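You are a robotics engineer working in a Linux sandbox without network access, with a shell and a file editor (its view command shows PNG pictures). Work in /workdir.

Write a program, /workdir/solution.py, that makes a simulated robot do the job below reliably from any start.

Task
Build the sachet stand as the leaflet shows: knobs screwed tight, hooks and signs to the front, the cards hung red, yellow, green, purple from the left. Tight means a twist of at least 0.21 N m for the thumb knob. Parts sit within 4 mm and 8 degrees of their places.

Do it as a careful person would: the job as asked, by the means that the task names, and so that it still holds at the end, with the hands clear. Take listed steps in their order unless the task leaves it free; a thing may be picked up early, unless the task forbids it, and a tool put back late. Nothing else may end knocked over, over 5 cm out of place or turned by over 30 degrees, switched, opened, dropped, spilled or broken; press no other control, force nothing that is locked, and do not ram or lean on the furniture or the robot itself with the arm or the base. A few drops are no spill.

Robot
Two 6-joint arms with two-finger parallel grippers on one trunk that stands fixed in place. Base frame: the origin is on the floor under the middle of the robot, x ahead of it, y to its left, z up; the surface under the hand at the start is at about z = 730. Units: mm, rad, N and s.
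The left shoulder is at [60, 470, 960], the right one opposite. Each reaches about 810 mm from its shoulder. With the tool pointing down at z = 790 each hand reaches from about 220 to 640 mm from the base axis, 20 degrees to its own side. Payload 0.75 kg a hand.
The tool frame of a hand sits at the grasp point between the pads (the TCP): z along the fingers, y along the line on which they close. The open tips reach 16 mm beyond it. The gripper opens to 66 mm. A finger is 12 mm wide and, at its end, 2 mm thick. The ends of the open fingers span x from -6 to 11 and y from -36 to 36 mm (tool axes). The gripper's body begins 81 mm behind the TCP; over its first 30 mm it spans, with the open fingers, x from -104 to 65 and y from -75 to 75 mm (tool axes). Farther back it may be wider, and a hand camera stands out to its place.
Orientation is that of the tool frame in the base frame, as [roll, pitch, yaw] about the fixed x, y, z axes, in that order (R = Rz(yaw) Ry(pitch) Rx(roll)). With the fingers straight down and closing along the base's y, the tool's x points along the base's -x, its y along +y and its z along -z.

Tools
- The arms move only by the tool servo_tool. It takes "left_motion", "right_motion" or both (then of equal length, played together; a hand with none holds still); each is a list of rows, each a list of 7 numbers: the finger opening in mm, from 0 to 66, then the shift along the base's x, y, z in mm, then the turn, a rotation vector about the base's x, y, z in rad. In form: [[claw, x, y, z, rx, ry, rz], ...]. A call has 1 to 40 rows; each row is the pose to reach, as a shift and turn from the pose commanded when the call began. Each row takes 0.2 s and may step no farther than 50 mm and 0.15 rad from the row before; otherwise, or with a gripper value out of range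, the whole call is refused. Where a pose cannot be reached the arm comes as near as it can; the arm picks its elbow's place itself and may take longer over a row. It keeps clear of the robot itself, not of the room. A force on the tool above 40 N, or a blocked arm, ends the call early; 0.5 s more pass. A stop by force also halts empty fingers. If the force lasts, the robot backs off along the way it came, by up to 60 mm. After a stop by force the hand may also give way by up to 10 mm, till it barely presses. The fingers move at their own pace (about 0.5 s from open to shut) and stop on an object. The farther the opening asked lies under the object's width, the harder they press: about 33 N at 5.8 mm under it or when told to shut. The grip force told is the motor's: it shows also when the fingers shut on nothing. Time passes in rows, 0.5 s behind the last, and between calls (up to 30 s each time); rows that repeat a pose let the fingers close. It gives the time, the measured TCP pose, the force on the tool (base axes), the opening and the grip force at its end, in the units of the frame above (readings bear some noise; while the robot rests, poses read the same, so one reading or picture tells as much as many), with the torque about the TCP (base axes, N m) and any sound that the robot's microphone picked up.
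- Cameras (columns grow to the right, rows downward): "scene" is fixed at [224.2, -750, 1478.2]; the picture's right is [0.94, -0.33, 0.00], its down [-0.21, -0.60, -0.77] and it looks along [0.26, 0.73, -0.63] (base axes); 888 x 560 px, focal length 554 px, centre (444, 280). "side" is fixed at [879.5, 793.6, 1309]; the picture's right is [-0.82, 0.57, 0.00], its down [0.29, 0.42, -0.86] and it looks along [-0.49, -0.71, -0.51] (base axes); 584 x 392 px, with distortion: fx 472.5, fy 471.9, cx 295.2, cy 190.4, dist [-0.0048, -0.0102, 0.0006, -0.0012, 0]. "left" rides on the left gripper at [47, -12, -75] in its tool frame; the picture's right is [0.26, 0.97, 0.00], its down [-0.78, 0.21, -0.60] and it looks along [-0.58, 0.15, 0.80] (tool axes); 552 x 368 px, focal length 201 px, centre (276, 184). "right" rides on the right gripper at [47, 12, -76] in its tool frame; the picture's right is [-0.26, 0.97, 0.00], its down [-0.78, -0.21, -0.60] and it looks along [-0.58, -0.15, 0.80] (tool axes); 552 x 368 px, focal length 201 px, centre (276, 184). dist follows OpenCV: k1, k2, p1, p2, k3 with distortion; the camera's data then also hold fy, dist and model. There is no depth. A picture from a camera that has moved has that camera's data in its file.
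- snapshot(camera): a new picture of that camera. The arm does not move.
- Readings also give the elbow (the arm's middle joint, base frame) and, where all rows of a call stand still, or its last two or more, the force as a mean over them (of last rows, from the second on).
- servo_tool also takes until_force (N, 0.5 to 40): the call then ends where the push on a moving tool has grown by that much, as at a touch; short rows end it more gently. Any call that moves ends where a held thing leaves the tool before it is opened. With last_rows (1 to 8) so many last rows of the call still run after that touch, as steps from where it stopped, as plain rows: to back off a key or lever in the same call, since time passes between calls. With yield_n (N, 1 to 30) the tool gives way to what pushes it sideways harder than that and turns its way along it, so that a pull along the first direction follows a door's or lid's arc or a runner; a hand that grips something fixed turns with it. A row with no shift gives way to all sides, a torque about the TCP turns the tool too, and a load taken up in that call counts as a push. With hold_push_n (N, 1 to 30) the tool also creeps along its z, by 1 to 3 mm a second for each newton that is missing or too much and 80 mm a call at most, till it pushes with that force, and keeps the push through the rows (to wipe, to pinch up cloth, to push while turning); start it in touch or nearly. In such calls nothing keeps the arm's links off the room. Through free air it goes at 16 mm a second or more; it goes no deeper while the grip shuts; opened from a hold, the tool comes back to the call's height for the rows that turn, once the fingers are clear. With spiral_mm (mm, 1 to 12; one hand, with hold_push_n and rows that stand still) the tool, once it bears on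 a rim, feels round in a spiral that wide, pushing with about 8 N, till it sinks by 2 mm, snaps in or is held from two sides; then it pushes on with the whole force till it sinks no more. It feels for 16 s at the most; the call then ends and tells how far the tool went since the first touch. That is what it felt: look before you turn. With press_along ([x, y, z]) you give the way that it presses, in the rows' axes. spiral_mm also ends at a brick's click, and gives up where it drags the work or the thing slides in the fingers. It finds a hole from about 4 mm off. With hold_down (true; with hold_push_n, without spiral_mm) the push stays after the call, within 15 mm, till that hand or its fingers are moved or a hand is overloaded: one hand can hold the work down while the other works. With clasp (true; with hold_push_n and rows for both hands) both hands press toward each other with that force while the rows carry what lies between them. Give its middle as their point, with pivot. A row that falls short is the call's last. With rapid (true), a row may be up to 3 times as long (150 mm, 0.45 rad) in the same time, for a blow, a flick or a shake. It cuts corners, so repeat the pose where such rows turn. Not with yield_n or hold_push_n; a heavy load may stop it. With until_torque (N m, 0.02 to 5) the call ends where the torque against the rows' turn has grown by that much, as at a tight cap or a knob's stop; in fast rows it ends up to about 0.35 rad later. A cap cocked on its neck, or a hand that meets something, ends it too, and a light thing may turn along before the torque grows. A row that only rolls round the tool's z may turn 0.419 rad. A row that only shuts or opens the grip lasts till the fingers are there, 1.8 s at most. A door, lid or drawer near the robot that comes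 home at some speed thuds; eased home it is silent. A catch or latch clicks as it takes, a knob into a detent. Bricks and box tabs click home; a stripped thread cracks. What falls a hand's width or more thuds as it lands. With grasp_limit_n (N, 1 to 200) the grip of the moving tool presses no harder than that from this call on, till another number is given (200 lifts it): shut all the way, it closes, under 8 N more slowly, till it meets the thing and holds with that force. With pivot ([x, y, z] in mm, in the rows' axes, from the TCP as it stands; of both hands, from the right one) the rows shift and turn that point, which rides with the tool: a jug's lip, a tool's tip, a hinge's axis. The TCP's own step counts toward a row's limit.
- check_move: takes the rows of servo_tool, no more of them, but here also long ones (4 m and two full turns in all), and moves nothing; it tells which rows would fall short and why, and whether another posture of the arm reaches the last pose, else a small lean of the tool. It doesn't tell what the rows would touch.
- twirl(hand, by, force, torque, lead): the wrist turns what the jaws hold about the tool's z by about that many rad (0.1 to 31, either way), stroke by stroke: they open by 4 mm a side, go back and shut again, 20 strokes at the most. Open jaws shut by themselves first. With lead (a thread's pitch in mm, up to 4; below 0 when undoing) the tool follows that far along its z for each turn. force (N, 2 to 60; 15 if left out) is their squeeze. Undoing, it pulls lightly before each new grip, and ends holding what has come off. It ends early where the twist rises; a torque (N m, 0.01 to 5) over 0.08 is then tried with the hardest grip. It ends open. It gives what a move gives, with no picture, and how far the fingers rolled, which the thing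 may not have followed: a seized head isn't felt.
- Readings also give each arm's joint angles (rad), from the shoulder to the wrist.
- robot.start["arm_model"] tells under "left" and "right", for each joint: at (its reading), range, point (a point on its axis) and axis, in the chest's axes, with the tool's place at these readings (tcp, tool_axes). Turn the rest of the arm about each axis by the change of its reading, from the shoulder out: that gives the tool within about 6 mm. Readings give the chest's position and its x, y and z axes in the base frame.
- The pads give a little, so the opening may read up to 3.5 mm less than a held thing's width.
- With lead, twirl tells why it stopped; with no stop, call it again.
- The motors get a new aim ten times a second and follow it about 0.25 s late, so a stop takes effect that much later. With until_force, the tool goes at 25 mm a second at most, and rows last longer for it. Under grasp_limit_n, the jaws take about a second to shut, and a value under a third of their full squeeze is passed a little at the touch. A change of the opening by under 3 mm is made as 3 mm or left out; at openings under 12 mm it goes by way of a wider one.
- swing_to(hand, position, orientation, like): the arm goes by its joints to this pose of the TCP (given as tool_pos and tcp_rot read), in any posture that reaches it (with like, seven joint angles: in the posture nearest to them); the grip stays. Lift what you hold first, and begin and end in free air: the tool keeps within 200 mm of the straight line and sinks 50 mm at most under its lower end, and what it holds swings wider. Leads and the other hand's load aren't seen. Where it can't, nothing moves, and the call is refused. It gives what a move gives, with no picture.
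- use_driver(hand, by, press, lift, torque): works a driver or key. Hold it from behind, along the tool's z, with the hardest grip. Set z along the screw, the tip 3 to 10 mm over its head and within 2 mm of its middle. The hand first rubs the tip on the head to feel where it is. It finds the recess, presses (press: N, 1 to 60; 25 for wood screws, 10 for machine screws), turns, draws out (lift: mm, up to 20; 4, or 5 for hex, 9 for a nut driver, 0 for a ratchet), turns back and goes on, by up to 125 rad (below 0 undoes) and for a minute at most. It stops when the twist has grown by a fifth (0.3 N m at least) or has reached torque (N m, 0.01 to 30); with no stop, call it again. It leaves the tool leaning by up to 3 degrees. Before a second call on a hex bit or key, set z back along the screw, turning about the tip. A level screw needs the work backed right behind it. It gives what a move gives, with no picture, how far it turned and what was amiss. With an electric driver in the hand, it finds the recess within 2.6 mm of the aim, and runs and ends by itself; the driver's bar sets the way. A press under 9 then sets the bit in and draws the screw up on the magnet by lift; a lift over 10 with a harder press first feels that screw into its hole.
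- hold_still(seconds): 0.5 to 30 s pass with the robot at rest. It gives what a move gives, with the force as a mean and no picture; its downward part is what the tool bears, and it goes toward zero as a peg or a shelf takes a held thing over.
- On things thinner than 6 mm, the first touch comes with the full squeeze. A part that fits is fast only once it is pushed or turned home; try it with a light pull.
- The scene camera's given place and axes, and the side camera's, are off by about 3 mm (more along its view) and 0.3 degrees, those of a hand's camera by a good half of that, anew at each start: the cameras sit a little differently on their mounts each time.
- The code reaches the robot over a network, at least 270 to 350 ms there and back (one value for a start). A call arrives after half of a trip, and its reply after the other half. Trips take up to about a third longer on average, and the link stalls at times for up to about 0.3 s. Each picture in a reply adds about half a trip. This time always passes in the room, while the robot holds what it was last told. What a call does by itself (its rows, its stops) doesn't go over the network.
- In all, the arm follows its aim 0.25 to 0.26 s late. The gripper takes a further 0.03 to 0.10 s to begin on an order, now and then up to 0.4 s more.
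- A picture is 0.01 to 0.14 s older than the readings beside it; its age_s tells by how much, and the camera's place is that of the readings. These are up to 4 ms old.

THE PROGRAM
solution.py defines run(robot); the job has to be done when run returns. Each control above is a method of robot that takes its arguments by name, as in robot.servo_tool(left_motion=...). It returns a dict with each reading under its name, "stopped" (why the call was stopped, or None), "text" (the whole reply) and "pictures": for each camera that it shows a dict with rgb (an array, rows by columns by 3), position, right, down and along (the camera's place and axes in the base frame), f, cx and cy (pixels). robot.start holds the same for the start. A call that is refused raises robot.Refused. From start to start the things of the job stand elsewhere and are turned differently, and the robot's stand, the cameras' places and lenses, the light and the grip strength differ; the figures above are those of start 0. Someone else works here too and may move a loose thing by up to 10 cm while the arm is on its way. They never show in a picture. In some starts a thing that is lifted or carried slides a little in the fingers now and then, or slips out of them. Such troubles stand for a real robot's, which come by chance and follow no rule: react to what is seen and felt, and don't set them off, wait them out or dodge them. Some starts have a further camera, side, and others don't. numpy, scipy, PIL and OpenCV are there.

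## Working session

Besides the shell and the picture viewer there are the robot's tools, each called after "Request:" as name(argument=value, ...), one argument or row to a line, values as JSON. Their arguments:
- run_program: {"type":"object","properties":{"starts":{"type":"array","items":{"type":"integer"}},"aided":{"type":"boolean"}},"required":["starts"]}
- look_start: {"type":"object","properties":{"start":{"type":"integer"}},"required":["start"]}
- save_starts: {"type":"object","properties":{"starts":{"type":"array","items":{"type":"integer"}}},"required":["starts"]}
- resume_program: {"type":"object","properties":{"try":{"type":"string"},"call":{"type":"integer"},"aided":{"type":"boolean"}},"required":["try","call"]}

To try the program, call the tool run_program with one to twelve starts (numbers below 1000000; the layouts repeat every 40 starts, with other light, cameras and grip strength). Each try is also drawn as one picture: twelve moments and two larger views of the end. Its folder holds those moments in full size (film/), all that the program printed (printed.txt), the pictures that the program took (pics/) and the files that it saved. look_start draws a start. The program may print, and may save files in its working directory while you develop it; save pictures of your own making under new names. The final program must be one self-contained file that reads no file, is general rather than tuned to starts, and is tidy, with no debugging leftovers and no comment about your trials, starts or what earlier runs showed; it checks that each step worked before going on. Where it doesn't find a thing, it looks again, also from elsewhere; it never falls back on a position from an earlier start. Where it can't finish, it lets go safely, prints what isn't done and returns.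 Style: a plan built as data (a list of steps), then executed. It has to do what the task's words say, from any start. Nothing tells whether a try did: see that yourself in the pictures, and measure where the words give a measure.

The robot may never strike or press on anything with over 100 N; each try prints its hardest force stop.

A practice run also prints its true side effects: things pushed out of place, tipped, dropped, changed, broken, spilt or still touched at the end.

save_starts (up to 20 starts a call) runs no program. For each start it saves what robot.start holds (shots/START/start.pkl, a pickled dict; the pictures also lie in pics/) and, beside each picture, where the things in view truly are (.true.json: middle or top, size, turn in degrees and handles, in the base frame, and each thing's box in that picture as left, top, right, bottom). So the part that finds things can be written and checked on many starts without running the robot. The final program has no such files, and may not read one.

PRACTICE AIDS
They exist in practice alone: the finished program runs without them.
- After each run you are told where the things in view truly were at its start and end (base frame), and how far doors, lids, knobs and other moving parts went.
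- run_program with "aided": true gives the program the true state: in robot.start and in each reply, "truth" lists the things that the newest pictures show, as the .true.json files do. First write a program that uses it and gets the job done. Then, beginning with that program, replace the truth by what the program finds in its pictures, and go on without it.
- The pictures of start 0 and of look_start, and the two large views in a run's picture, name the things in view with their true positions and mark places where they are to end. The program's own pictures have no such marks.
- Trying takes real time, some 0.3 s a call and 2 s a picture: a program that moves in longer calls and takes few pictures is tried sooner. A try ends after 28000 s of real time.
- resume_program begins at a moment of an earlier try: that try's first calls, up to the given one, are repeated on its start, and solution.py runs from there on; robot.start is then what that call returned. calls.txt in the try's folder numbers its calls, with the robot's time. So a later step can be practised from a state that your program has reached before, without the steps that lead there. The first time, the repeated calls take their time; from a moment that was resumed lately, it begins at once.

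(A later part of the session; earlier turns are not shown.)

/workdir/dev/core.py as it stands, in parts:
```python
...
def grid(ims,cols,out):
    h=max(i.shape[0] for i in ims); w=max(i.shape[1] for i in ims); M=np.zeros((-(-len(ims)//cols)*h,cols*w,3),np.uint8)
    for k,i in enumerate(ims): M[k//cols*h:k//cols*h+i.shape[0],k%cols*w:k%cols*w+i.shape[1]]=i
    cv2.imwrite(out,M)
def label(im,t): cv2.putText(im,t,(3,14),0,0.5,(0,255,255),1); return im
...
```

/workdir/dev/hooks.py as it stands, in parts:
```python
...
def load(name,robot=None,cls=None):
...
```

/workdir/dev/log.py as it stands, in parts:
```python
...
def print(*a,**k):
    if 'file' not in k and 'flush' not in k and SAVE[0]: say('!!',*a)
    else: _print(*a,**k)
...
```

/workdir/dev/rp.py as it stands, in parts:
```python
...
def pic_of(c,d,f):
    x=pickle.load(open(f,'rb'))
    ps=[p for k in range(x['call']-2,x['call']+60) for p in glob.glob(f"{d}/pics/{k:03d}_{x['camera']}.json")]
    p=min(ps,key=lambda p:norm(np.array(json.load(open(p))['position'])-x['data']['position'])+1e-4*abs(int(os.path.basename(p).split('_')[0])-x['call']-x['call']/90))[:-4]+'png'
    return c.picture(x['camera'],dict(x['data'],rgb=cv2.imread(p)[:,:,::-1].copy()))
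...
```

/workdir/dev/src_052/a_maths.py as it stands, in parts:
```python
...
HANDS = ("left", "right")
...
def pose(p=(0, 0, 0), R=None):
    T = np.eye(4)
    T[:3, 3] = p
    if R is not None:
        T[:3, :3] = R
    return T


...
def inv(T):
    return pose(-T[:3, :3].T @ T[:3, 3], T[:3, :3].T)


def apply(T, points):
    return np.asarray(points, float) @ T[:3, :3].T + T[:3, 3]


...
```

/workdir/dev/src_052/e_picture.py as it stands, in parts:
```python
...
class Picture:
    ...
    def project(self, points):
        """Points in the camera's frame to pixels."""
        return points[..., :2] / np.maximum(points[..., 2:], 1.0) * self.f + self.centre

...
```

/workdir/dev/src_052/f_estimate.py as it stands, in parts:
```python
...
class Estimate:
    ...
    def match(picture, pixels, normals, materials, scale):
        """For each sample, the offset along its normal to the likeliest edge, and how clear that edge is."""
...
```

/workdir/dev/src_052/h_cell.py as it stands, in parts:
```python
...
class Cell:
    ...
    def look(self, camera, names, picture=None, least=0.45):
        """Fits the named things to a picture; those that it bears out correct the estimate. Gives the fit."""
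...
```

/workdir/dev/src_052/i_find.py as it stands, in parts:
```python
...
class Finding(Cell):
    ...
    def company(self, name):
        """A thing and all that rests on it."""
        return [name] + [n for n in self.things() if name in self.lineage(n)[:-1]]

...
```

```bash
cd /workdir; cat src/h_cell.py | sed -n 1,330p; cat src/d_parts.py | sed -n 60,130p
```

```text
# ---------------------------------------------------------------- moving and looking

STRAIGHT = 1.05
MOUNTING = spread(2.5, 0.25, 4.5)


class Trouble(Exception):
    """A step did not go as it should."""


class NoWay(Trouble):
    """An arm cannot get somewhere."""


class Stuck(Trouble):
    """A part does not come out of its seat."""


class Lost(Trouble):
    """A thing is not where it was taken to be."""

    def __init__(self, name, how="is not where it was"):
        super().__init__(f"the {name} {how}")
        self.name = name


def tolerance(across, along, tilt, spin=None, axis=Z):
    """A matrix that scales a misfit to one: mm across and along an axis, degrees away from it and about it."""
    lengthwise = np.outer(unit(axis), unit(axis))
    crosswise, out = np.eye(3) - lengthwise, np.zeros((6, 6))
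    out[:3, :3] = crosswise / across + lengthwise / along
    out[3:, 3:] = crosswise / rad(tilt) + lengthwise / rad(tilt if spin is None else spin)
    return out


def between(A, B, share, point=(0, 0, 0)):
    """A pose on the way from A to B, along which a point that rides with them goes straight."""
    R = turn(share * difference(A, B)[1]) @ A[:3, :3]
    return pose((1 - share) * apply(A, point) + share * apply(B, point) - R @ np.asarray(point, float), R)


class Cell:
    """The robot, and the estimate of it and of the things around it."""

    def __init__(self, robot):
        self.robot, self.estimate = robot, Estimate()
        self.arms = {hand: Arm(hand, self.estimate, robot.start) for hand in HANDS}
        self.grey, self.fixed, self.views, self.unsurveyed = {}, np.zeros((0, 5, 3)), [], set(TRAYS)
        self.random, self.overviews = np.random.default_rng(1), sorted(set(robot.start["pictures"]) - set(HANDS))
        for camera, data in robot.start["pictures"].items():
            self.grey[camera] = grey_level(data["rgb"])
            if camera in HANDS:
                self.calibrate(self.arms[camera], data)
            else:
                self.estimate.put(camera, None, camera_pose(data), MOUNTING)

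    def calibrate(self, arm, data):
        """Finds where a hand's camera sits from the outline of that hand's fingers."""
        self.estimate.put(arm.hand, arm.tool, inv(arm.command) @ camera_pose(data), spread(1.6, 0.2, 2.3))
        self.estimate.put("fingers", arm.tool, np.eye(4), spread(0.15, 0.05), fingers_shape(arm.gap))
        fit = self.estimate.fit(Picture(arm.hand, data, self.grey[arm.hand]), ["fingers"])
        if fit.share > 0.6:
            self.estimate.accept(fit)
        self.estimate.frames["fingers"].shape = None

    def pose(self, name):
        return self.estimate.pose(name)

    def things(self):
        return [name for name, frame in self.estimate.frames.items() if frame.shape and frame.shown]

    # ------------------------------------------------------------ commands

    def call(self, control, **arguments):
        reply = getattr(self.robot, control)(**arguments)
        for arm in self.arms.values():
            arm.read(reply)
        for hand, arm in self.arms.items():
            if arm.held and arm.opening == 0 and arm.gap < 0.4 * arm.grasp:
                self.lose_step(hand)
                raise Lost(self.release(hand, None), "slipped out of the fingers")
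        return reply

    def release(self, hand, parent):
        arm = self.arms[hand]
        name, arm.held = arm.held, None
        self.estimate.attach(name, parent)
        return name

    def send(self, hand, commands, **options):
        """Plays joint commands, one a row; steps that are too long for a row are divided. Tells why it stopped early."""
        arm, poses = self.arms[hand], []
        for q in commands:
            last, T = poses[-1] if poses else arm.command, forward(hand, q)
            shift, swing = difference(last, T)
            count = int(max(norm(shift) / 48, norm(swing) / 0.145)) + 1
            poses += [between(last, T, (i + 1) / count) for i in range(count)]
        for first in range(0, len(poses), 40):
            part = poses[first:first + 40]
            rows = [np.r_[(arm.opening, *difference(arm.command, T))].tolist() for T in part]
            reply = self.call("servo_tool", **{hand + "_motion": rows}, **options)
            arm.command = part[-1]
            if reply["stopped"] or "out of reach" in reply["text"]:
                self.lose_step(hand)
                return reply["stopped"] or "it fell short"
        return None

    def lose_step(self, hand):
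        """After a call that moved the command by itself, takes it to lie where the arm rests."""
        arm = self.arms[hand]
        arm.doubt_sag(1.0)
        arm.command, arm.in_step = forward(hand, arm.q), False

    def regain_step(self, hand):
        """Sets the command anew as a whole pose, the one that holds the arm where it is."""
        arm = self.arms[hand]
        sag = arm.lead(arm.q) - arm.friction[:, 0]
        T = forward(hand, arm.q + sag)
        try:
            self.call("swing_to", hand=hand, position=T[:3, 3].tolist(), like=np.insert(arm.q, 2, 0).tolist(),
                      orientation=Rotation.from_matrix(T[:3, :3]).as_euler("xyz").tolist())
        except self.robot.Refused:
            return
        arm.command, arm.in_step = T, True
        arm.doubt_sag(0)

    def follow(self, hand, path):
        """Moves the readings along a path through free air, then eases the command so that the joints do not creep.

        An arm that is nearly straight reads its own friction as a large force; after such a stop it goes on more slowly.
        """
        arm = self.arms[hand]
        for _ in range(4):
            before, (commands, way) = arm.q, arm.commands(path)
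            stopped = self.send(hand, [*commands, commands[-1], commands[-1], path[-1] + arm.lead(path[-1])])
            if not stopped:
                return arm.learn(before, commands[-1], way)
            if "force" not in stopped or arm.q[2] > STRAIGHT:
                break
            path = [arm.q, *path[min(np.abs(np.array(path) - arm.q).sum(1).argmin() + 1, len(path) - 1):]]
            path = [q for a, b in zip(path, path[1:]) for q in ([(a + b) / 2, b] if a[2] < STRAIGHT else [b])]
        raise Trouble(f"the {hand} arm was stopped: {stopped}")

    def urge(self, hand, path, extra=0.0):
        """Follows a path as far as what the tool touches allows; the extra is added to the commands and stays."""
        commands = list(np.array(self.arms[hand].commands(path)[0]) + extra)
        return self.send(hand, commands + commands[-1:])

    def rest(self, hand, rows=1, **options):
        """Commands the arm to where it is, so that it presses on nothing; the fingers go to their opening."""
        arm = self.arms[hand]
        return self.send(hand, [arm.q + arm.lead(arm.q)] * rows, **options)

    def fingers(self, hand, opening, **options):
        arm = self.arms[hand]
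        arm.opening = opening
        self.call("servo_tool", **{hand + "_motion": [[float(opening), 0, 0, 0, 0, 0, 0]] * 2}, **options)
        return arm.gap

    def roll(self, hand, angle, **options):
        """Turns the tool about its own axis by the wrist's last joint alone. Tells why it stopped early."""
        arm = self.arms[hand]
        count = int(abs(angle) / (0.4 if arm.in_step else 0.14)) + 1
        rows = [np.r_[arm.opening, 0, 0, 0, angle * (i + 1) / count * arm.command[:3, 2]].tolist() for i in range(count)]
        reply = self.call("servo_tool", **{hand + "_motion": (rows + rows[-1:])[:40]}, **options)
        arm.command = arm.command @ pose(R=Rz(angle * min(40 / count, 1)))
        if reply["stopped"]:
            self.lose_step(hand)
        return reply["stopped"]

    def line(self, hand, T, pace=12.0, point=(0, 0, 0)):
        """Readings along the straight way to a true pose, pace mm apart."""
        arm = self.arms[hand]
        now = arm.true_pose()
        count = int(max(norm(apply(T, point) - apply(now, point)) / pace, norm(difference(now, T)[1]) / (0.006 * pace))) + 1
        path = [arm.solve(between(now, T, (i + 1) / count, point)) for i in range(count)]
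        if min(map(joint_room, path)) < -0.02 or np.abs(np.diff([arm.q, *path], axis=0)).max() > 0.6:
            raise NoWay(f"the {hand} arm cannot go straight there")
        return path

    def slide(self, hand, T, pace=12.0, point=(0, 0, 0)):
        self.follow(hand, self.line(hand, T, pace, point))

    def settle(self, hand, T, within, point=(0, 0, 0), tries=5):
        """Nudges the tool toward a close pose until its misfit is within the tolerance; gives the misfit that is left."""
        arm = self.arms[hand]
        for attempt in range(tries + 1):
            q, misfit = arm.fewest_joints(T, point, within)
            if misfit < 1 or attempt == tries or np.array_equal(q, arm.q):
                return misfit
            count = int(np.abs(q - arm.q).max() / rad(2.5)) + 1
            self.follow(hand, np.linspace(arm.q, q, count + 1)[1:])

    # ------------------------------------------------------------ keeping clear

    def obstacles(self, hand, ignore=()):
        other = self.arms[OTHER[hand]]
        skip = {*ignore, self.arms[hand].held, other.held}
        parts = [placed(self.pose(n), SHAPES[n].boxes) for n in self.things() if n not in skip]
        parts += [placed(self.pose(n), FULL_RACKS[n]) for n in self.things() if n in self.unsurveyed]
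        parts += [] if other.hand in skip else [other.boxes(other.q, other.gap)]
        return np.concatenate([TRUNK, self.fixed, *parts])

    def clearance(self, hand, path, obstacles, gap=None):
        """The least distance from the obstacles at each point of a path."""
        arm = self.arms[hand]
        boxes = np.concatenate([arm.boxes(q, arm.gap if gap is None else gap) for q in path])
        return separation(boxes, obstacles).reshape(len(path), -1).min(1)

    def route(self, hand, goal):
        """Corners of a short way in joint space that keeps its distance, less so near ends that lie closer than that."""
        arm, obstacles, nodes, verdicts = self.arms[hand], self.obstacles(hand), [self.arms[hand].q, goal], {}
        wider = np.zeros(len(arm.boxes(goal, arm.gap)))
        if arm.held:
            wider[len(SLACK):] = 0.05 * np.ptp(corners(SHAPES[arm.held].boxes).reshape(-1, 3), axis=0).max()

        def survey(path):
            boxes = np.concatenate([arm.boxes(q, arm.gap) for q in path])
            room = separation(boxes, obstacles, 56.0).reshape(len(path), -1)
            return corners(boxes)[:, ::7].reshape(len(path), -1, 2, 3), room

        def clear(path):
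            places, room = survey(path)
            away = norm(places[:, None] - ends, axis=4).max(3)
            needed = (np.minimum(room_at_ends - 2, margin / 2.5) + margin / 160 * np.maximum(away - 15, 0)).min(1)
            return bool(np.all(room >= np.minimum(needed, margin * (1 + wider / 38))))

        def passable(i, j):
            if (i, j) not in verdicts:
                path = np.linspace(nodes[i], nodes[j], int(lengths[i, j] / 25) + 2)
                verdicts[i, j] = verdicts[j, i] = all(clear(path[k::4]) for k in (2, 0, 1, 3))
                lengths[i, j] = lengths[j, i] = lengths[i, j] * verdicts[i, j]
            return verdicts[i, j]

        def detour():
            q = nodes[0] + np.clip(self.random.uniform(-1, 2), 0, 1) * (goal - nodes[0])
            T = arm.pose_at(self.random.choice(nodes) if self.random.random() < 0.3 else q)
            inward = unit((shoulder(hand) - T[:3, 3]) * [1, 1, 0])
            ways = [Z, -T[:3, 2], *(self.random.normal(size=(2, 3)) * 0.7 + Z + inward / 2)]
            return arm.solve(shifted(T, 320 / 12 ** self.random.random() * unit(self.random.choice(ways))))

        ends, room_at_ends = survey(nodes)
        for margin in (38, 38, 38, 28, 20, 14, 10):
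            verdicts = {leg: verdict for leg, verdict in verdicts.items() if verdict or margin == 38}
            lengths = np.abs(np.array(nodes)[:, None] - nodes) @ [600, 600, 450, 200, 200, 120] + 80
            for leg in verdicts:
                lengths[leg] *= verdicts[leg]
            while (toward := dijkstra(lengths, indices=1, return_predecessors=True)[1])[0] >= 0:
                way = [0]
                while way[-1] != 1:
                    way.append(toward[way[-1]])
                if all(passable(*leg) for leg in sorted(zip(way, way[1:]), key=min)):
                    return [nodes[i] for i in way[1:]]
            nodes += [q for q in (detour() for _ in range(70)) if joint_room(q) > 0.02 and clear([q])]
        raise NoWay(f"no clear way for the {hand} arm")

    def travel(self, hand, T, pace=40.0):
        """Takes the tool to a true pose by a clear way."""
        arm = self.arms[hand]
        goal = arm.solve(T)
        if joint_room(goal) < 0:
            raise NoWay(f"the {hand} arm does not reach there")
        if not arm.in_step and self.clearance(hand, [arm.q], self.obstacles(hand))[0] > 20:
            self.regain_step(hand)
        path = [arm.q]
        for corner in self.route(hand, goal):
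            a, b = path[-1], corner
            if np.abs(b - a).max() > 1e-6:
                dense = np.array([forward(hand, q) for q in np.linspace(a, b, 9)])
                steps = np.array([list(map(norm, difference(A, B))) for A, B in zip(dense, dense[1:])]).sum(0)
                count = int(1.25 * max(steps[0] / pace, steps[1] / (0.0033 * pace))) + 1
                share = np.linspace(0, 1, count + 1)[1:]
                path += list(a + np.outer(share - 0.12 * np.sin(2 * np.pi * share), b - a))
        self.follow(hand, path[1:] or [goal])

    # ------------------------------------------------------------ pictures

    def snap(self, camera):
        """A new picture. The fixed cameras see the same again and again, which must not make them any surer."""
        if camera in self.overviews:
            self.estimate.loosen(camera, 0.25 * MOUNTING)
        return self.picture(camera, self.robot.snapshot(camera=camera)["pictures"][camera])

    def picture(self, camera, data):
        return self.masked(Picture(camera, data, self.grey[camera]))

    def masked(self, picture):
        """The picture with the arms blocked out."""
        camera, eye, picture.blocked = picture.name, inv(self.pose(picture.name)), 0 * picture.blocked
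        for hand, arm in self.arms.items():
            if hand == camera:
                hulls = [apply(arm.true_pose(), (np.array(h) + [0, arm.gap / 2, 0]) * [1, s, 1])
                         for h in FINGER_OUTLINES for s in (-1, 1)]
            else:
                boxes = arm.boxes(arm.q, arm.gap)[:len(gripper_boxes(0)) + 3]
                boxes[:, 4] += 2
                hulls = corners(boxes)
            for hull in hulls:
                points = apply(eye, hull)
                if hand == camera or points[:, 2].min() > 10:
                    pixels = np.clip(picture.project(points), -9e3, 9e3).astype(np.int32)
                    cv2.fillConvexPoly(picture.blocked, cv2.convexHull(pixels), 1)
        picture.blocked = cv2.dilate(picture.blocked, np.ones((7, 7), np.uint8))
        return picture

    def look(self, camera, names, picture=None, least=0.45):
        """Fits the named things to a picture; those that it bears out correct the estimate. Gives the fit."""
        picture = picture or self.snap(camera)
        first = self.estimate.fit(picture, names)
        if first.merit < 0.6:
            first = max(first, self.estimate.fit(picture, names, 4), key=lambda fit: fit.merit)
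        fit = first
        for _ in range(2):
            good = [n for n in fit.counts if fit.counts[n] >= 5 and fit.support[n] >= least]
            if len(good) == sum(count >= 5 for count in fit.counts.values()) or not good:
                break
            fit = self.estimate.fit(picture, good)
        if good and fit.merit > 0.51:
            self.estimate.accept(fit)
        return Fit(fit.step, fit.shrink, fit.surprise, {**first.support, **fit.support}, {**first.counts, **fit.counts})
def knob_shape():
    shape = Shape().prism(ring(0, 0, 15, 8, np.pi / 8), 4.5, 16, "dark").prism(ring(0, 0, 8, 8), 0, 4.5, None)
    shape.paint(np.c_[ring(0, 0, 3, 4), [16] * 4], Z, "red").paint(np.c_[ring(0, 0, 11, 6), [16] * 6], Z, "dark")
    return shape.loop(ring(0, 0, 7), 16, "red")


def card_shape(colour):
    shape = Shape().box((0, 0, 75), (42, 1.5, 150), colour)
    for side in (Y, -Y):
        shape.paint(lattice((-14, 14), [0], (45, 75, 105, 120, 140)) + 0.75 * side, side, colour)
        shape.loop(CARD_HOLE, 0.75 * side[1], colour, UPRIGHT, inside=False)
    return shape


def sign_shape(width, height):
    return Shape().box((0, 0, height / 2), (width, 4, height), "any")


def tray_shape(middle, racks):
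    shape = Shape().box((*middle, 4), (260, 300, 8), "wood")
    shape.paint(lattice((-115, -40, 40, 115), (-135, -60, 60, 135), [8]) + (*middle, 0), Z, "wood")
    for x, y, width, depth, top in racks:
        shape.prism(rectangle(x, y, width, depth), 8, top, "wood", skip="b", weight=0.35)
    return shape


TRAYS = ("left tray", "right tray")
FULL_RACKS = {"left tray": boxes_from([((-50, 50), (-15, 15), (0, 236))]),
              "right tray": boxes_from([((-120, 120), (120, 130), (0, 160))])}
SHAPES = {
    "edge": Shape().edge(-450 * Y, 450 * Y, 50 * X, 50 * X, "any"),
    "foot": foot_shape(), "bar": bar_shape(), "plate": sign_shape(70, 52), "header": sign_shape(150, 62),
    "left tray": tray_shape((15, -110), [(0, 0, 108.5, 38, 43), (44, -155, 174, 26, 22)]),
    "right tray": tray_shape((0, 20), [(0, 125, 253, 27, 38), (0, 0, 169, 22, 22), (0, -90, 88.5, 22, 22)]),
    **{f"post {i}": post_shape() for i in (1, 2)}, **{f"knob {i}": knob_shape() for i in (1, 2)},
    **{f"hook {i}": hook_shape() for i in (1, 2, 3, 4)}, **{f"{c} card": card_shape(c) for c in COLOURS}}


# ---------------------------------------------------------------- the room that an arm takes

FINGER = [((-3, 9), (0, 3), (2, 16)), ((-9, 12), (0, 8), (-16, 2)), ((-16, 17), (1, 15), (-36, -16)),
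          ((-23, 31), (3, 24), (-62, -36)), ((-22, 22), (3, 25), (-80, -62))]
PADS = boxes_from([((-3, 9), (-8, 8), (-6, 16))])
FINGER_OUTLINES = [
    [(-3, 0, 16), (10, 0, 16), (-3, 3, 16), (10, 3, 16), (-24, 4, -56), (-24, 22, -56), (19, 4, -40), (20, 20, -40),
     (21, 24, -62), (21, 4, -62)],
    [(x, y, z) for x, z in [(18, -40), (27, -46), (31, -52), (31.5, -57), (28, -61), (20, -62)] for y in (4, 23)],
    [(x, y, z) for x in (-22, 21.5) for y in (4, 25) for z in (-58, -78)]]
FINGER_EDGES = [((9.7, 2.2, 12.8), (17.7, 16.6, -24.9), (-8, -2, -2)), ((8, -0.4, 15), (-1, -0.6, 14.4), (0, 2, -10)),
                ((-2, -0.1, 9.4), (-18.9, 4.3, -39.6), (8, 3, 0))]
GRIPPER_BODY = boxes_from([((-22, 22), (-75, 75), (-102, -80)), ((20, 66), (-25, 25), (-102, -73)),
                           ((-105, -20), (-24, 24), (-138, -98)), ((-45, 38), (-32, 32), (-225, -102))])
UPPER_ARM_BOXES = boxes_from([((-30, 30), (-40, 40), (0, 300)), ((-30, 90), (-40, 40), (270, 335))])
FOREARM_BOXES = boxes_from([((-30, 30), (-35, 35), (0, 300))])
SLACK = np.array([4, 2, 0, 0, 0] * 2 + [-2] * 4 + [-12] * 3)
TRUNK_FRONT = 178.0
BEAM = Shape().prism(rectangle(TRUNK_FRONT - 219, 0, 438, 1220), 780, 834, None)
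TRUNK = boxes_from([((-260, TRUNK_FRONT + 6), (-610, 610), (774, 840)), ((-240, -170), (-35, 35), (834, 1700))])


def gripper_boxes(gap):
    fingers = [(x, [s * (gap / 2 + v) for v in y], z) for s in (-1, 1) for x, y, z in FINGER]
    return np.concatenate([boxes_from(fingers), GRIPPER_BODY])


def fingers_shape(gap):
    shape = Shape()
    for mirror in ([1, -1, 1], [1, 1, 1]):
        for a, b, face in np.array(FINGER_EDGES):
            shape.edge((a + gap / 2 * Y) * mirror, (b + gap / 2 * Y) * mirror, face * mirror, face * mirror, "dark")
    return shape
```

```bash
cd /workdir; cat dev/log.py; cat dev/t100.py; cat dev/rp.py; ls runs | tail -40; cat H; cat O
```

```text
# ======== dev logging for the whole job
from itertools import groupby
def trace(name,after):
    f=getattr(Job,name)
    def g(s,*a,**k):
        r=f(s,*a,**k); after(s,r,*a,**k); return r
    setattr(Job,name,g)
def st(c,h,t):
    a=c.arms[h]; say(t,show(a.true_pose()),'gap %.1f sq %.0f'%(a.gap,a.squeeze),'F',a.force.round())
def table(c,edge):
    trays=np.array([corners(placed(c.pose(n),SHAPES[n].boxes[:1]))[0] for n in ('left tray','right tray')]); back,middle=trays[...,0].max(),trays[...,1].mean(); c.edge=edge
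    c.fixed=np.concatenate([TABLE_TOP,boxes_from([((back+40,1200),(middle-280,middle+280),(TABLE,1020)),((back+170,1200),(-1500,1500),(TABLE,1500)),((edge,1200),(-1500,trays[...,1].min()-70),(TABLE,930)),((edge,1200),(trays[...,1].max()+260,1500),(TABLE,1100))])])
fl=lambda v:' '.join('%.1f'%x for x in v)
def sstate(c,h,seat):
    name=c.arms[h].held; C=c.estimate.doubt(name,seat.on,seat.corner)
    return '[%s | %s] sd %s Fz %.0f'%(fl(c.offset(name,seat)-seat.depth*Z),fl(deg(rotvec((inv(seat.frame(c.estimate))@c.pose(name))[:3,:3]))),fl(np.sqrt(np.diag(C)[:3])),c.arms[h].force[2])
KEYS={'post':'square post','hook':'display hook','knob':'thumb knob','bar':'cross bar','plate':'sachet price plate','header':'spice header','foot':'sachet stand foot','red':'chilli sachet card','yellow':'turmeric sachet card','green':'mint sachet card','purple':'masala sachet card'}
def truth_of(c,name):
    key=KEYS.get(name.split()[0])
    if key not in TRUTH: return ''
    m=apply(c.pose(name),middle_of(name)); t=min(TRUTH[key],key=lambda t:norm(np.array(t['centre'])-m))
    return 'est %s y%.0f t%.0f truth d%s y%d t%d'%(m.round(),deg(yaw_of(c.pose(name))),angle_between(c.pose(name)[:3,2],Z),(np.array(t['centre'])-m).round(1),t['yaw'],t['tilt'])
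trace('plan_drag',lambda c,p,*a: say('foot',show(c.pose('foot')),p and [(k,len(list(v))-1) for k,v in groupby(x[0] for x in p)]))
trace('pull',lambda c,r,hold,grip,states: st(c,hold.hand,'pulled %.0f'%r))
for nm in ('hover','feel_in','push_home'): trace(nm,lambda c,r,h,seat,*a,nm=nm,**k: say(nm,sstate(c,h,seat)))
def wit_(c,r,h,seat):
    if not c.witness: return say('NO WITNESS')
    p=apply(c.pose(c.arms[h].held),seat.corner); d=p-c.pose(OTHER[h])[:3,3]; e=p-c.pose(h)[:3,3]
    say('  witness far %.0f tilt %.0f toward %.0f vs own %.0f closing %.0f'%(norm(d),angle_between(d,-Z),deg(np.arctan2(d[1],d[0])),angle_between(d,e),angle_between(d,c.arms[h].true_pose()[:3,1])))
trace('call_witness',wit_)
def wat_(c,r,h,marks,*a,**k):
    n=c.arms[h].held; T=c.estimate.relative(n,h+' tool')@pose(middle_of(n)); ref='bar' if 'bar' in c.fitted else 'foot'
    say('  held',n,'in tool',fl(T[:3,3]),'| ev %.1f'%r,truth_of(c,n)[4:].split('] ',1)[-1],'| ref',truth_of(c,ref).split('truth')[-1])
trace('watch',wat_)
trace('take',lambda c,r,h,name,*a,**k: st(c,h,'took '+name))
trace('lift',lambda c,r,h,*a,**k: st(c,h,'lifted'))
trace('hang',lambda c,r,h,seat: say('hung',sstate(c,h,seat)))
trace('threaded',lambda c,r,h,hook: say('  threaded %.1f'%r))
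trace('is_home',lambda c,r,name,seat: say('  home',r,fl(c.offset(name,seat)),'tilt %.1f'%angle_between(c.pose(name)[:3,2],Z)))
trace('unhang',lambda c,r,h,hook: say('  unhung'))
trace('way_for',lambda c,r,name,*a,**k: say('  way',name,round(r[0],1),r[1] and [(h,n,int(angle_between(KINDS[kind_of(name)].grips[n].pose[:3,2],-Z)),s.on,int(s.place[0,3])) for h,n,s in r[1]]))
trace('let_go',lambda c,r,h,seat,*a: say('seated',c.errand.name,fl(c.offset(c.errand.name,seat)),truth_of(c,c.errand.name)))
trace('roll',lambda c,r,h,ang,**k: say('  roll %.0f q6 %.0f twist %.2f'%(deg(ang),deg(c.arms[h].q[5]),c.arms[h].twist)))
trace('refind',lambda c,r,name: say('REFOUND',name,c.estimate.frames[name].parent,truth_of(c,name)))
trace('survey_left_tray',lambda c,r: [say('  found',n,c.estimate.frames[n].parent,truth_of(c,n)) for n in c.things() if 'tray' not in n]+[say('edge %.0f'%c.edge)])
_ev=Job.evidence; _sus=Job.suspect; _ver=Job.verify; _dec=Job.decide; _judge=Job.judge; LAST={}
def ev_(s,*a):
    LAST['ev']=r=_ev(s,*a); return r
def sus_(s,picture,name,*a):
    T=s.pose(name); r=_sus(s,picture,name,*a)
    if r: say('SHIFTED',name,fl((s.pose(name)-T)[:3,3]))
    return r
def ver_(s,hand,name,*a):
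    LAST['ev']=0
    T=s.pose(name)
    try: return _ver(s,hand,name,*a)
    finally: say('  verify',name,'%.1f'%LAST.get('ev',0),'moved',fl(difference(T,s.pose(name))[0]),truth_of(s,name))
def judge_(s,*a):
    v=_judge(s,*a); LAST.setdefault('J',[]).append(v); return v
def dec_(s,name,*a):
    LAST['J']=J=[]; r=_dec(s,name,*a); J.sort(key=lambda v:-v.sum()); say('  decide',name,r[1],len(J),*[v.round(1) for v in J[:2]]); return r
Job.evidence,Job.suspect,Job.verify,Job.decide,Job.judge=ev_,sus_,ver_,dec_,judge_
_print=print
def print(*a,**k):
    if 'file' not in k and 'flush' not in k and SAVE[0]: say('!!',*a)
    else: _print(*a,**k)
def go_on(c,first,last=99):
    import traceback
    steps=list(PLAN[first:last])
    while steps:
        c.step=step=steps[0]; i=PLAN.index(step); say('==',i,step.title,'rss %.0f'%(__import__('resource').getrusage(0).ru_maxrss/1024))
        try: ok=c.carry_out(step)
        except TimeoutError: say('CAPPED'); _print('capped at',i,step.title); return
        except Exception: say('CRASH',traceback.format_exc()[-900:]); ok=False
        if not ok: _print('failed at',i,step.title); c.stand_down(); return
        steps.pop(0)
        dump(c,'s%02d.pkl'%i)
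    _print('done; cpu %.0f'%time.process_time())
_bo=Job.borne_out
def bo_(s,name,pics):
    LAST['ev']=r=_bo(s,name,pics)
    if getattr(s,'step',None) and s.step.action==Job.inspect: say('  inspect',name,'%.1f'%r,truth_of(s,name).split('truth')[-1])
    return r
Job.borne_out=bo_
def resume(robot,run,start,tag):
    import glob
    d='/workdir/runs/%03d_start%d'%(run,start)
    return load((glob.glob(f'{d}/{tag}.pkl')+sorted(glob.glob(f'{d}/o/{tag}_*.pkl')))[0],Spy(robot))
def run(robot):
    go_on(Job(Spy(robot)),0)
import sys; sys.argv=['x']
exec(open('/workdir/dev/dryall.py').read().split("if __name__")[0])
def cell(f,n,foot):
    r=R(); r.start=pickle.load(open(f'/workdir/shots/{n}/start.pkl','rb')); c=load(f,r,Job)
    c.estimate.put('foot',None,flat(foot[0],foot[1],TABLE,rad(foot[2])),spread(1,.05,.1,.5)); c.unsettle(); return c
def pic(c,d,n,name,gap):
    cam=n.split('_')[1]; c.grey[cam]=grey_level(cv2.imread(f'{d}/pics/000_{cam}.png')[:,:,::-1].copy())
    j=json.load(open(f'{d}/pics/{n}.json')); j['rgb']=cv2.imread(f'{d}/pics/{n}.png')[:,:,::-1].copy(); j.setdefault('f',j.get('fx'))
    c.arms[cam].gap=gap; o=c.arms[OTHER[cam]]; q=o.q; o.q=o.solve(leaning((260,-600*SIDE[OTHER[cam]],1100))); p=c.picture(cam,j); o.q=q
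    p.name=name; c.estimate.put(name,None,camera_pose(j),spread(8,3)); return p
if __name__=='__main__':
  d='/workdir/runs/052_start100'; c=cell('/workdir/runs/046_start60/s18.pkl',20,(332,17,-87)); ims=[]
  for n,gap in (('920_right',18.5),('921_left',31),('929_right',18.5),('982_left',31),('1009_left',31),('977_right',18.5)):
    c.presume('green card',c.seats['green card'])
    p=pic(c,d,n,'view 0',gap); f=c.estimate.fit(p,c.company('foot'),8); c.estimate.accept(f); f=c.look('view 0',c.company('foot'),p)
    g=c.estimate.fit(p,['green card']); print(n,'%.2f'%f.share,g.support,g.counts,c.estimate.likeness(p,'green card').round(1),'ev %.1f'%c.evidence(p,g))
    ims.append(overlay(c.estimate,p,c.company('foot'),k=1.4))
  grid(ims,3,'/workdir/v/a.png')
from core import *
import glob,re
def pic_of(c,d,f):
    x=pickle.load(open(f,'rb'))
    ps=[p for k in range(x['call']-2,x['call']+60) for p in glob.glob(f"{d}/pics/{k:03d}_{x['camera']}.json")]
    p=min(ps,key=lambda p:norm(np.array(json.load(open(p))['position'])-x['data']['position'])+1e-4*abs(int(os.path.basename(p).split('_')[0])-x['call']-x['call']/90))[:-4]+'png'
    return c.picture(x['camera'],dict(x['data'],rgb=cv2.imread(p)[:,:,::-1].copy()))
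def watches(d,kind):
    """yields (call, cell before the held part's looks, pictures, held name, truth offset, ref offset)"""
    for line in open(d+'/log.txt',errors='ignore'):
        m=re.match(r'\[(\d+) .*held (.*) in tool (.*) \| .*truth d\[(.*?)\].*ref +d\[(.*?)\]',line)
        if not m or kind not in m[2]: continue
        n=int(m[1]); fs=[f for k in range(n-3,n+1) for f in sorted(glob.glob(f'{d}/o/{k:04d}_*.pkl'),key=os.path.getmtime)]
        fs=[f for f in sorted(fs,key=os.path.getmtime) if pickle.load(open(f,'rb'))['names']==[m[2]]]
        fs=[f for f in fs if pickle.load(open(f,'rb'))['calls']==n]
        if not fs: continue
        c=load(fs[0]); yield n,c,[pic_of(c,d,f) for f in fs],m[2],np.array(m[3].split(),float),np.array(m[4].split(),float)-np.array(m[5].split(),float)
047_start65
047_start66
047_start67
047_start68
047_start70
047_start71
047_start73
047_start74
048_start75
048_start76
048_start77
048_start78
048_start79
048_start80
048_start81
048_start82
048_start83
048_start84
049_start85
049_start86
049_start87
049_start88
049_start89
049_start90
049_start91
050_start88
050_start92
050_start93
050_start94
050_start95
050_start96
050_start97
051_start92
052_start100
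052_start101
052_start102
052_start103
052_start104
052_start98
052_start99
#!/bin/bash
# H run start from to [grep -v pattern] [width]
awk -v f=$3 -v t=$4 '{c=$1; gsub(/\[/,"",c); if (c+0>=f && c+0<=t) print}' /workdir/runs/$(printf %03d $1)_start$2/log.txt | grep -av "${5:-  look }" | sed 's/the force on the tool passed its limit at/F/; s/(the readings.*//; s/ truth / /; s/  */ /g' | cut -c1-${6:-150}
#!/usr/bin/env python3
# O run start scale cols call[:cam] ... -> v/a.png (last overlay of that call, or nearest earlier)
import sys,glob,os
sys.path.insert(0,'/workdir'); from mont import mont
run,start,scale,cols=sys.argv[1:5]; d='/workdir/runs/%03d_start%s/o/'%(int(run),start); fs=sorted(glob.glob(d+'[0-9]*.jpg')); out=[]
for a in sys.argv[5:]:
    n,_,cam=a.partition(':'); c=[f for f in fs if int(os.path.basename(f)[:4])<=int(n) and cam in os.path.basename(f)]
    last=os.path.basename(c[-1])[:4]; c=[f for f in c if os.path.basename(f)[:4]==last]; out.append(c[0] if not os.environ.get('X') else c[-1])
if os.path.exists('/workdir/v/a.png'): os.remove('/workdir/v/a.png')
mont(out,'/workdir/v/a.png',int(cols),float(scale),1.0)
```

```bash
cd /workdir; sed -n 1,59p src/d_parts.py | grep -n "CARD_HOLE\|WIRE\|HOOK" ; grep -n "card" src/m_ways.py src/j_hands.py; cat src/j_hands.py; grep -ac threaded runs/04[6-9]_*/log.txt runs/050_*/log.txt 2>/dev/null | tr '\n' ' '; cat dev/core.py | head -80
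```

```text
9:HOOK_HOLES, HOOK_Y, SLOT_Y = (-93, -31, 31, 93), -7.0, 10.0
10:WIRE = np.array([[0, -7, 10], [0, -54, 10.3], [0, -68.5, 15.5]])
11:CARD_HOLE = np.array([[-8, 122], [8, 122], [8, 132.3], [0, 140.6], [-8, 132.3]])
38:    for x in HOOK_HOLES:
39:        shape.loop(rectangle(x, HOOK_Y, 8.3, 8.3), BAR_THICKNESS, "white", inside=False)
53:    shape.rod(WIRE[0], WIRE[1], 2).rod(WIRE[1], WIRE[2], 2).paint(np.linspace((0, -16, 10), WIRE[1], 5), 0 * Z, "steel")
57:    return shape.edge(WIRE[2] - 1.5 * X, WIRE[2] + 1.5 * X, 9 * Y, 9 * Y, "any")
src/m_ways.py:68:    "card": Kind(CARD_GRIPS + variants(CARD_GRIPS, 12, skew=pose(R=Rx(rad(3))), opening=34), 30)}


# ---------------------------------------------------------------- taking hold and letting go

PAD, STANDOFF = np.array([2.5, 0, 5.0]), 27.0


def grip_at(point, closing, approach):
    """The tool's pose in a thing's frame, with the middle of the pads at that point."""
    y, z = unit(closing), unit(approach)
    R = np.c_[np.cross(y, z), y, z]
    return pose(point - R @ PAD, R)


def backed(T, distance):
    return T @ pose((0, 0, -distance))


class Hands(Survey):
    def near(self, name, radius=260):
        """The things around one thing, itself first."""
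        middle = self.pose(name)[:3, 3]
        return [name] + [n for n in self.things() if n != name and norm(self.pose(n)[:2, 3] - middle[:2]) < radius]

    def standing_off(self, hand, name, T, distance):
        """Readings up to that far back from a tool pose, as the arm's length and the room allow."""
        arm, obstacles = self.arms[hand], self.obstacles(hand, [name, OTHER[hand]])
        for far in np.arange(distance, STANDOFF, -9):
            q = arm.solve(within_reach(hand, backed(T, far)))
            if joint_room(q) > 0.02 and self.clearance(hand, [q], obstacles, arm.opening)[0] > 6:
                return q
        return arm.solve(backed(T, STANDOFF))

    def reach_for(self, hand, name, grip, opening):
        """Brings the open fingers round a thing."""
        arm = self.arms[hand]
        arm.opening = opening
        self.travel(hand, arm.pose_at(self.standing_off(hand, name, self.pose(name) @ grip, 2 * STANDOFF)))
        picture = self.snap(hand)
        self.roll_call(picture)
        self.verify([picture], name, self.near(name), spread(10, 2, 1, 6))
        self.slide(hand, backed(self.pose(name) @ grip, STANDOFF))
        self.look(hand, self.near(name))
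        self.settle(hand, backed(self.pose(name) @ grip, STANDOFF), tolerance(2, 5, 2, axis=arm.true_pose()[:3, 2]), PAD, 2)
        self.slide(hand, self.pose(name) @ grip, 8)
        if self.settle(hand, self.pose(name) @ grip, tolerance(1.3, 1.5, 2, axis=arm.true_pose()[:3, 2]), PAD, 3) > 4:
            raise Lost(name, "keeps the fingers off")

    def back_off(self, hand, name):
        """Draws the open fingers straight back from a thing, and then a little farther."""
        start = self.arms[hand].true_pose()
        path = self.line(hand, backed(start, STANDOFF), 9)
        self.follow(hand, path + list(np.linspace(path[-1], self.standing_off(hand, name, start, 1.8 * STANDOFF), 3)[1:]))

    def take(self, hand, name, grip):
        """Closes the fingers on a thing; from then on it rides with the tool, flat between the pads."""
        arm, estimate = self.arms[hand], self.estimate
        self.reach_for(hand, name, grip.skew @ grip.pose, grip.opening)
        if not max(grip.width - 3.6, 0.4 * grip.width) < self.fingers(hand, 0) < grip.width + 2.5:
            raise Lost(name, "is not between the fingers")
        estimate.frames[name].base = estimate.frames[name].base @ grip.skew
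        estimate.attach(name, arm.tool)
        arm.held, arm.grasp = name, arm.gap
        self.align_with_pads(hand, grip.pose)
        arm.taken = estimate.relative(name, arm.tool)

    def align_with_pads(self, hand, grip):
        arm, estimate = self.arms[hand], self.estimate
        name, pads = arm.held, pose(PAD)
        estimate.loosen(name, [0.5, 3, 0.5, rad(5), rad(1.2), rad(5)], grip @ pads)
        for _ in range(2):
            off = inv(pads) @ estimate.relative(name, arm.tool) @ grip @ pads
            A = np.zeros((6, len(estimate.P)))
            A[:, estimate.frames[name].columns] = adjoint(inv(grip @ pads))
            estimate.observe(A[1::2], -np.r_[off[:3, 3], rotvec(off[:3, :3])][1::2], [0.25, rad(0.7), rad(0.7)])

    def tool_for(self, hand, T):
        """The tool's pose at which the held thing has this pose."""
        arm = self.arms[hand]
        return T @ inv(self.estimate.relative(arm.held, arm.tool))
runs/046_start40/log.txt:0 runs/046_start41/log.txt:0 runs/046_start42/log.txt:0 runs/046_start50/log.txt:4 runs/046_start53/log.txt:4 runs/046_start55/log.txt:4 runs/046_start56/log.txt:0 runs/046_start57/log.txt:4 runs/046_start58/log.txt:4 runs/046_start59/log.txt:4 runs/046_start60/log.txt:4 runs/046_start61/log.txt:0 runs/047_start63/log.txt:4 runs/047_start64/log.txt:4 runs/047_start65/log.txt:4 runs/047_start66/log.txt:4 runs/047_start67/log.txt:0 runs/047_start68/log.txt:5 runs/047_start70/log.txt:4 runs/047_start71/log.txt:4 runs/047_start73/log.txt:0 runs/047_start74/log.txt:5 runs/048_start75/log.txt:4 runs/048_start76/log.txt:4 runs/048_start77/log.txt:0 runs/048_start78/log.txt:4 runs/048_start79/log.txt:4 runs/048_start80/log.txt:4 runs/048_start81/log.txt:4 runs/048_start82/log.txt:4 runs/048_start83/log.txt:4 runs/048_start84/log.txt:0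 runs/050_start88/log.txt:4 runs/050_start92/log.txt:0 runs/050_start93/log.txt:4 runs/050_start94/log.txt:4 runs/050_start95/log.txt:0 runs/050_start96/log.txt:4 runs/050_start97/log.txt:4 import glob as _g
exec(compile(''.join(open(f).read() for f in sorted(_g.glob('/workdir/src/[a-z]_*.py')))+'\n'+open('/workdir/dev/hooks.py').read(),'core','exec'))
SAVE[0]=False
def grid(ims,cols,out):
    h=max(i.shape[0] for i in ims); w=max(i.shape[1] for i in ims); M=np.zeros((-(-len(ims)//cols)*h,cols*w,3),np.uint8)
    for k,i in enumerate(ims): M[k//cols*h:k//cols*h+i.shape[0],k%cols*w:k%cols*w+i.shape[1]]=i
    cv2.imwrite(out,M)
def label(im,t): cv2.putText(im,t,(3,14),0,0.5,(0,255,255),1); return im
def rundir(n): return _g.glob('/workdir/runs/%03d_*'%n)[0]
def replay(n,tag):
    d=rundir(n); c=load(_g.glob(f'{d}/o/{tag}*.pkl')[0]); x=c.extra
    f=_g.glob(f"{d}/pics/{x['call']:03d}_{x['camera']}.png")[0]
    data=dict(x['data'],rgb=cv2.imread(f)[:,:,::-1].copy())
    return c,c.picture(x['camera'],data),x['names']
def picfile(d,call):
    calls=[int(l.split()[0]) for l in open(f'{d}/calls.txt') if 'snapshot' in l]
    fs=sorted((f for f in _g.glob(f'{d}/pics/*.png') if not os.path.basename(f).startswith('000')),key=lambda f:int(os.path.basename(f).split('_')[0]))
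    return fs[len(fs)-len(calls)+calls.index(call)]
def rgb_of(d,x): return cv2.imread(picfile(d,x['call']))[:,:,::-1].copy()
```

```bash
cd /workdir; cat dev/t101.py; ls dev/t101*; cat dev/t101d.py 2>/dev/null; ./H 50 95 700 790 "XXXX" 170 | head -60
```

```text
exec(open('/workdir/dev/t100.py').read().split("if __name__=='__main__'")[0])
d='/workdir/runs/052_start101'; c=cell('/workdir/runs/046_start60/s17.pkl',21,(324,-52,-88)); ims=[]
hook=c.seats['yellow card'].on; E=c.estimate
for n in ('purple card','green card','header'): E.frames[n].shown=False
for n,gap,y in (('753_right',1.5,None),('772_right',1.5,-28),('775_left',31,-28),('776_right',1.5,-28),('778_left',31,-10),('779_right',1.5,-10),('781_left',31,16),('782_right',1.5,16)):
    E.frames['yellow card'].shown=False
    p=pic(c,d,n,'view 0',gap); T0=c.pose('view 0'); names=[x for x in c.company('foot')]
    f=E.fit(p,names,10); E.accept(f); f=c.look('view 0',names,p); T1=c.pose('view 0')
    s=''
    if y is not None:
        b=E.save()
        E.put('yellow card',None,shifted(card_seat(hook,TIP_Y+y).frame(E),(HANGING-THREADING-20)*Z+max(-y,0)*0*X)@pose((0,0,0)),np.zeros(6)); E.loosen('yellow card',spread(7,3,10,3),pose((0,0,128)))
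        if y<0: E.frames['yellow card'].base=E.frames['yellow card'].base@pose((0,y*0,0))
        g=E.fit(p,['yellow card'],10); E.accept(g); rel=E.relative('yellow card',hook)
        s='card %.2f hole in hook %s rot %s'%(g.share,apply(rel,(0,0,128)).round(1),deg(rotvec(rel[:3,:3])).round(1))
    print(n,'share %.2f'%f.share,'read',T0[:3,3].round(),'true-read',(T1-T0)[:3,3].round(1),deg(difference(T0,T1)[1]).round(1),s)
    ims.append(label(overlay(E,p,c.things(),k=1.0),n))
    if y is not None: E.restore(b)
grid(ims,4,'/workdir/v/a.png')
dev/t101.py
dev/t101b.py
dev/t101c.py
dev/t101d.py
exec(open('/workdir/dev/t100.py').read().split("if __name__=='__main__'")[0])
d='/workdir/runs/052_start101'; c=cell('/workdir/runs/046_start60/s17.pkl',21,(324,-52,-88)); ims=[]
E=c.estimate; hook=c.seats['yellow card'].on
for n in ('purple card','green card','header','yellow card'): E.frames[n].shown=False
c.presume('red card',c.seats['red card'])
rng=np.random.default_rng(0); names=[n for n in c.company('foot')]
p=pic(c,d,'788_left','view 0',31); T=c.pose('view 0'); T[:3,3]+=[-17.1,-16,5.5]; T[:3,:3]=turn(rad([2.9,-5.3,-7.4]))@T[:3,:3]; E.put('view 0',None,T,spread(2,.7))
for _ in range(2): f=c.look('view 0',names,p)
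print(f.share); W=c.pose('view 0')
for n,y,nr in (('775_left',-28,'776_right'),('778_left',-10,'779_right'),('781_left',16,'782_right')):
    b=E.save(); p=pic(c,d,n,'view 0',31); E.put('view 0',None,W,spread(.3,.1)); 
    pr=pic(c,d,nr,'view 1',1.5); R0=c.pose('view 1'); T=R0.copy(); T[:3,3]+=[7,-4,0]; T[:3,:3]=turn(rad([-3,0.2,-2.6]))@T[:3,:3]; E.put('view 1',None,T,spread(2,.7)); fr=c.look('view 1',names,pr)
    res=[]
    for k in range(40):
        T=shifted(card_seat(hook,TIP_Y+y).frame(E),rng.normal([0,0,-5],[4,6,10]))
        E.put('yellow card',None,T,np.zeros(6)); E.loosen('yellow card',spread(3,3,4,2),pose((0,0,128))); s0=E.save()
        g=E.fit(p,['yellow card'],2); E.accept(g); h=E.fit(pr,['yellow card'],2); E.accept(h); res.append((g.share+h.share,g.share,h.share,E.save())); E.restore(s0)
    res.sort(key=lambda r:-r[0])
    for s,a,b_,st_ in res[2::-1]:
        E.restore(st_); rel=E.relative('yellow card',hook); tool=c.pose('view 1')@inv(E.frames['right'].base); ct=inv(c.pose('yellow card'))@tool@pose(PAD)
        print(n,'%.2f %.2f %.2f'%(fr.share,a,b_),'hole in hook',apply(rel,(0,0,128)).round(1),deg(rotvec(rel[:3,:3])).round(1),'pads on card',ct[:3,3].round(1),'lean %.0f'%angle_between(ct[:3,2],-Z))
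    ims+=[label(overlay(E,p,['yellow card',hook],k=1.4),n),overlay(E,pr,['yellow card',hook],k=1.4)]; E.restore(b)
grid(ims[::2]+ims[1::2],3,'/workdir/v/a.png')
```

```bash
cd /workdir; sed -n 55,70p src/m_ways.py; grep -a -B8 -A2 "threaded" runs/050_start96/log.txt | cut -c1-170 | sed -n 1,24p
cat > dev/th.py <<'E'
from rp import *
def moments():
    for d in sorted(glob.glob('/workdir/runs/04[678]_*')+glob.glob('/workdir/runs/05[0346-9]_*')):
        if not os.path.exists(d+'/log.txt'): continue
        for line in open(d+'/log.txt',errors='ignore'):
            m=re.match(r'\[(\d+) .*threaded (\S+)',line)
            if not m: continue
            n=int(m[1]); fs=[f for k in (n-1,n) for f in sorted(glob.glob(f'{d}/o/{k:04d}_*.pkl'),key=os.path.getmtime)]
            if len(fs)>=2: yield d,n,float(m[2]),fs[-2:]
def state(d,fs):
    c=load(fs[0]); hand=[h for h in HANDS if c.arms[h].held][0]; ps=[pic_of(c,d,f) for f in fs]
    return c,hand,ps
if __name__=='__main__':
    ims=[]; M=list(moments()); print(len(M))
    for d,n,way,fs in M[::9][:12]:
        c,hand,ps=state(d,fs); name=c.arms[hand].held; hook=c.errand.seat.on
        for p in ps: c.look(p.name,c.company('bar'),p)
        for p in ps:
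            T=inv(c.pose(p.name))@c.pose(name); u=p.project(apply(T,np.array([[0,0,128.]])))[0]
            im=cv2.resize(p.rgb[:,:,::-1],None,fx=3,fy=3,interpolation=cv2.INTER_CUBIC)
            for x,z in product((-14,0,14),(115,128,145)):
                v=(p.project(apply(T,np.array([[x,0,z]],float)))[0]+.5)*3; cv2.circle(im,tuple(v.astype(int)),2,(255,255,0),-1)
            im=cv2.copyMakeBorder(im,200,200,200,200,0); a,b=(u*3+200).astype(int)
            ims.append(label(im[b-110:b+110,a-110:a+110].copy(),'%s %d %s'%(d[-2:],n,'own' if p.name==hand else p.name)))
    grid(ims,6,'/workdir/v/a.png')
E
cd dev; time python3 th.py
```

```text
Kind = namedtuple("Kind", "grips snug attitudes", defaults=[()])
AROUND = (X, Y, -X, -Y)
LYING = [turn(np.pi / 2 * axis) for axis in AROUND]
CARD_GRIPS = grips_about([(-13, 0, 145, 0), (13, 0, 145, 0)], (Y, -Y), (0, 20, 32, 44), 1.5, 20)
KINDS = {
    "plate": Kind(grips_about([(0, 0, 42, 0)], (Y, -Y), (0, 15, 30, 45, -20), 4, 24), 14),
    "header": Kind(grips_about([(0, 0, 52, 0)], (Y, -Y), (0, 15, 30, 45, -20), 4, 24), 14),
    "post": Kind(grips_about([(0, 0, 100, 0), (0, 0, 125, 2)], AROUND, (55, 70, 82), 20, 38, 0)
                 + grips_about([(0, 0, 100, 12)], AROUND, (55, 70, 85), 20, 38, 0, short=5), 42, LYING),
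    "bar": Kind(bar_grips(), 0, [LEVEL]),
    "knob": Kind(knob_grips(), 0, [LEVEL]),
    "hook": Kind(hook_grips(), 12, [Rx(rad(22)), *LYING[1:]]),
    "card": Kind(CARD_GRIPS + variants(CARD_GRIPS, 12, skew=pose(R=Rx(rad(3))), opening=34), 30)}


[908 1912]   held red card in tool -23.0 -0.0 71.3 | ev 0.0 y-92 t1 truth d[-3.3  0.2  0. ] y-92 t1 | ref  d[-3.5 -0.8  0.2] y-92 t0
[911 1915]   look left z1.4 h3:57/89 h1:75/76 h2:67/66 h4:85/54 k2:82/87 bar:97/37 (0.1s)
[911 1915]   look right z1.4 h3:91/164 foot:85/57 p1:94/56 h1:85/76 h2:44/9 k2:97/71 bar:81/403 (0.3s)
[911 1915]   look left z0.3 red:58/70 (0.0s)
[911 1915]   look right z0.9 red:61/65 (0.0s)
[911 1915]   held red card in tool -22.7 0.2 71.5 | ev -0.5 y-92 t0 truth d[-3.8 -0.2 -0.7] y-92 t0 | ref  d[-3.6 -0.8  0.2] y-92 t0
[913 1919]   look left z1.1 bar:97/38 h1:61/77 h2:68/65 h3:55/79 h4:67/52 k2:83/87 (0.1s)
[914 1919]   look right z1.3 bar:92/291 p1:93/31 h1:3/6 h3:86/131 k2:89/100 (0.2s)
[914 1919]   threaded 14.5
[916 1924] hung [-0.1 1.4 2.3 | -0.0 -0.0 -0.0] sd 1.7 1.3 2.1 Fz 1
[920 1928]   look right z2.7 foot:85/127 plate:100/16 h1:95/24 h2:47/38 h3:84/95 h4:69/40 k2:90/85 bar:88/108 (0.2s)
--
[941 1984]   look left z1.7 h1:74/51 foot:90/217 plate:98/54 red:63/58 p2:98/52 h2:73/15 h3:74/25 h4:83/18 k2:83/45 bar:84/85 (0.1s)
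[941 1984]   look right z1.8 h1:81/180 foot:90/185 plate:100/38 red:10/7 h2:93/32 bar:88/380 (0.2s)
[941 1984] SHIFTED yellow card 0.0 0.0 0.0
[941 1984]   look left z2.5 yellow:84/100 (0.0s)
[941 1984]   look right z2.3 yellow:36/89 (0.0s)
[941 1984]   held yellow card in tool 10.1 2.3 74.5 | ev 0.2 y-91 t2 truth d[-5.3  4.6 -1.5] y-92 t1 | ref  d[-4.  -0.3  0.1] y-92 t0
[943 1989]   look left z1.7 bar:79/83 red:64/56 p2:96/79 h1:79/39 h2:63/19 h3:81/24 h4:91/35 k1:63/7 k2:80/43 (0.2s)
[944 1989]   look right z1.8 bar:81/354 red:25/24 h1:89/149 (0.2s)
[944 1989]   threaded 15.5
[946 1994] hung [0.8 -0.5 4.6 | -0.0 -0.1 0.0] sd 1.5 1.5 1.7 Fz -2
[950 1998]   look right z3.1 foot:75/84 plate:88/18 red:74/24 h1:73/96 h2:71/21 h4:65/23 bar:98/186 (0.1s)
--
114Traceback (most recent call last):
  File "/workdir/dev/th.py", line 16, in <module>
    c,hand,ps=state(d,fs); name=c.arms[hand].held; hook=c.errand.seat.on
                                                        ^^^^^^^^^^^^^
AttributeError: 'NoneType' object has no attribute 'seat'

real	0m0.873s
user	0m0.881s
sys	0m0.114s
```

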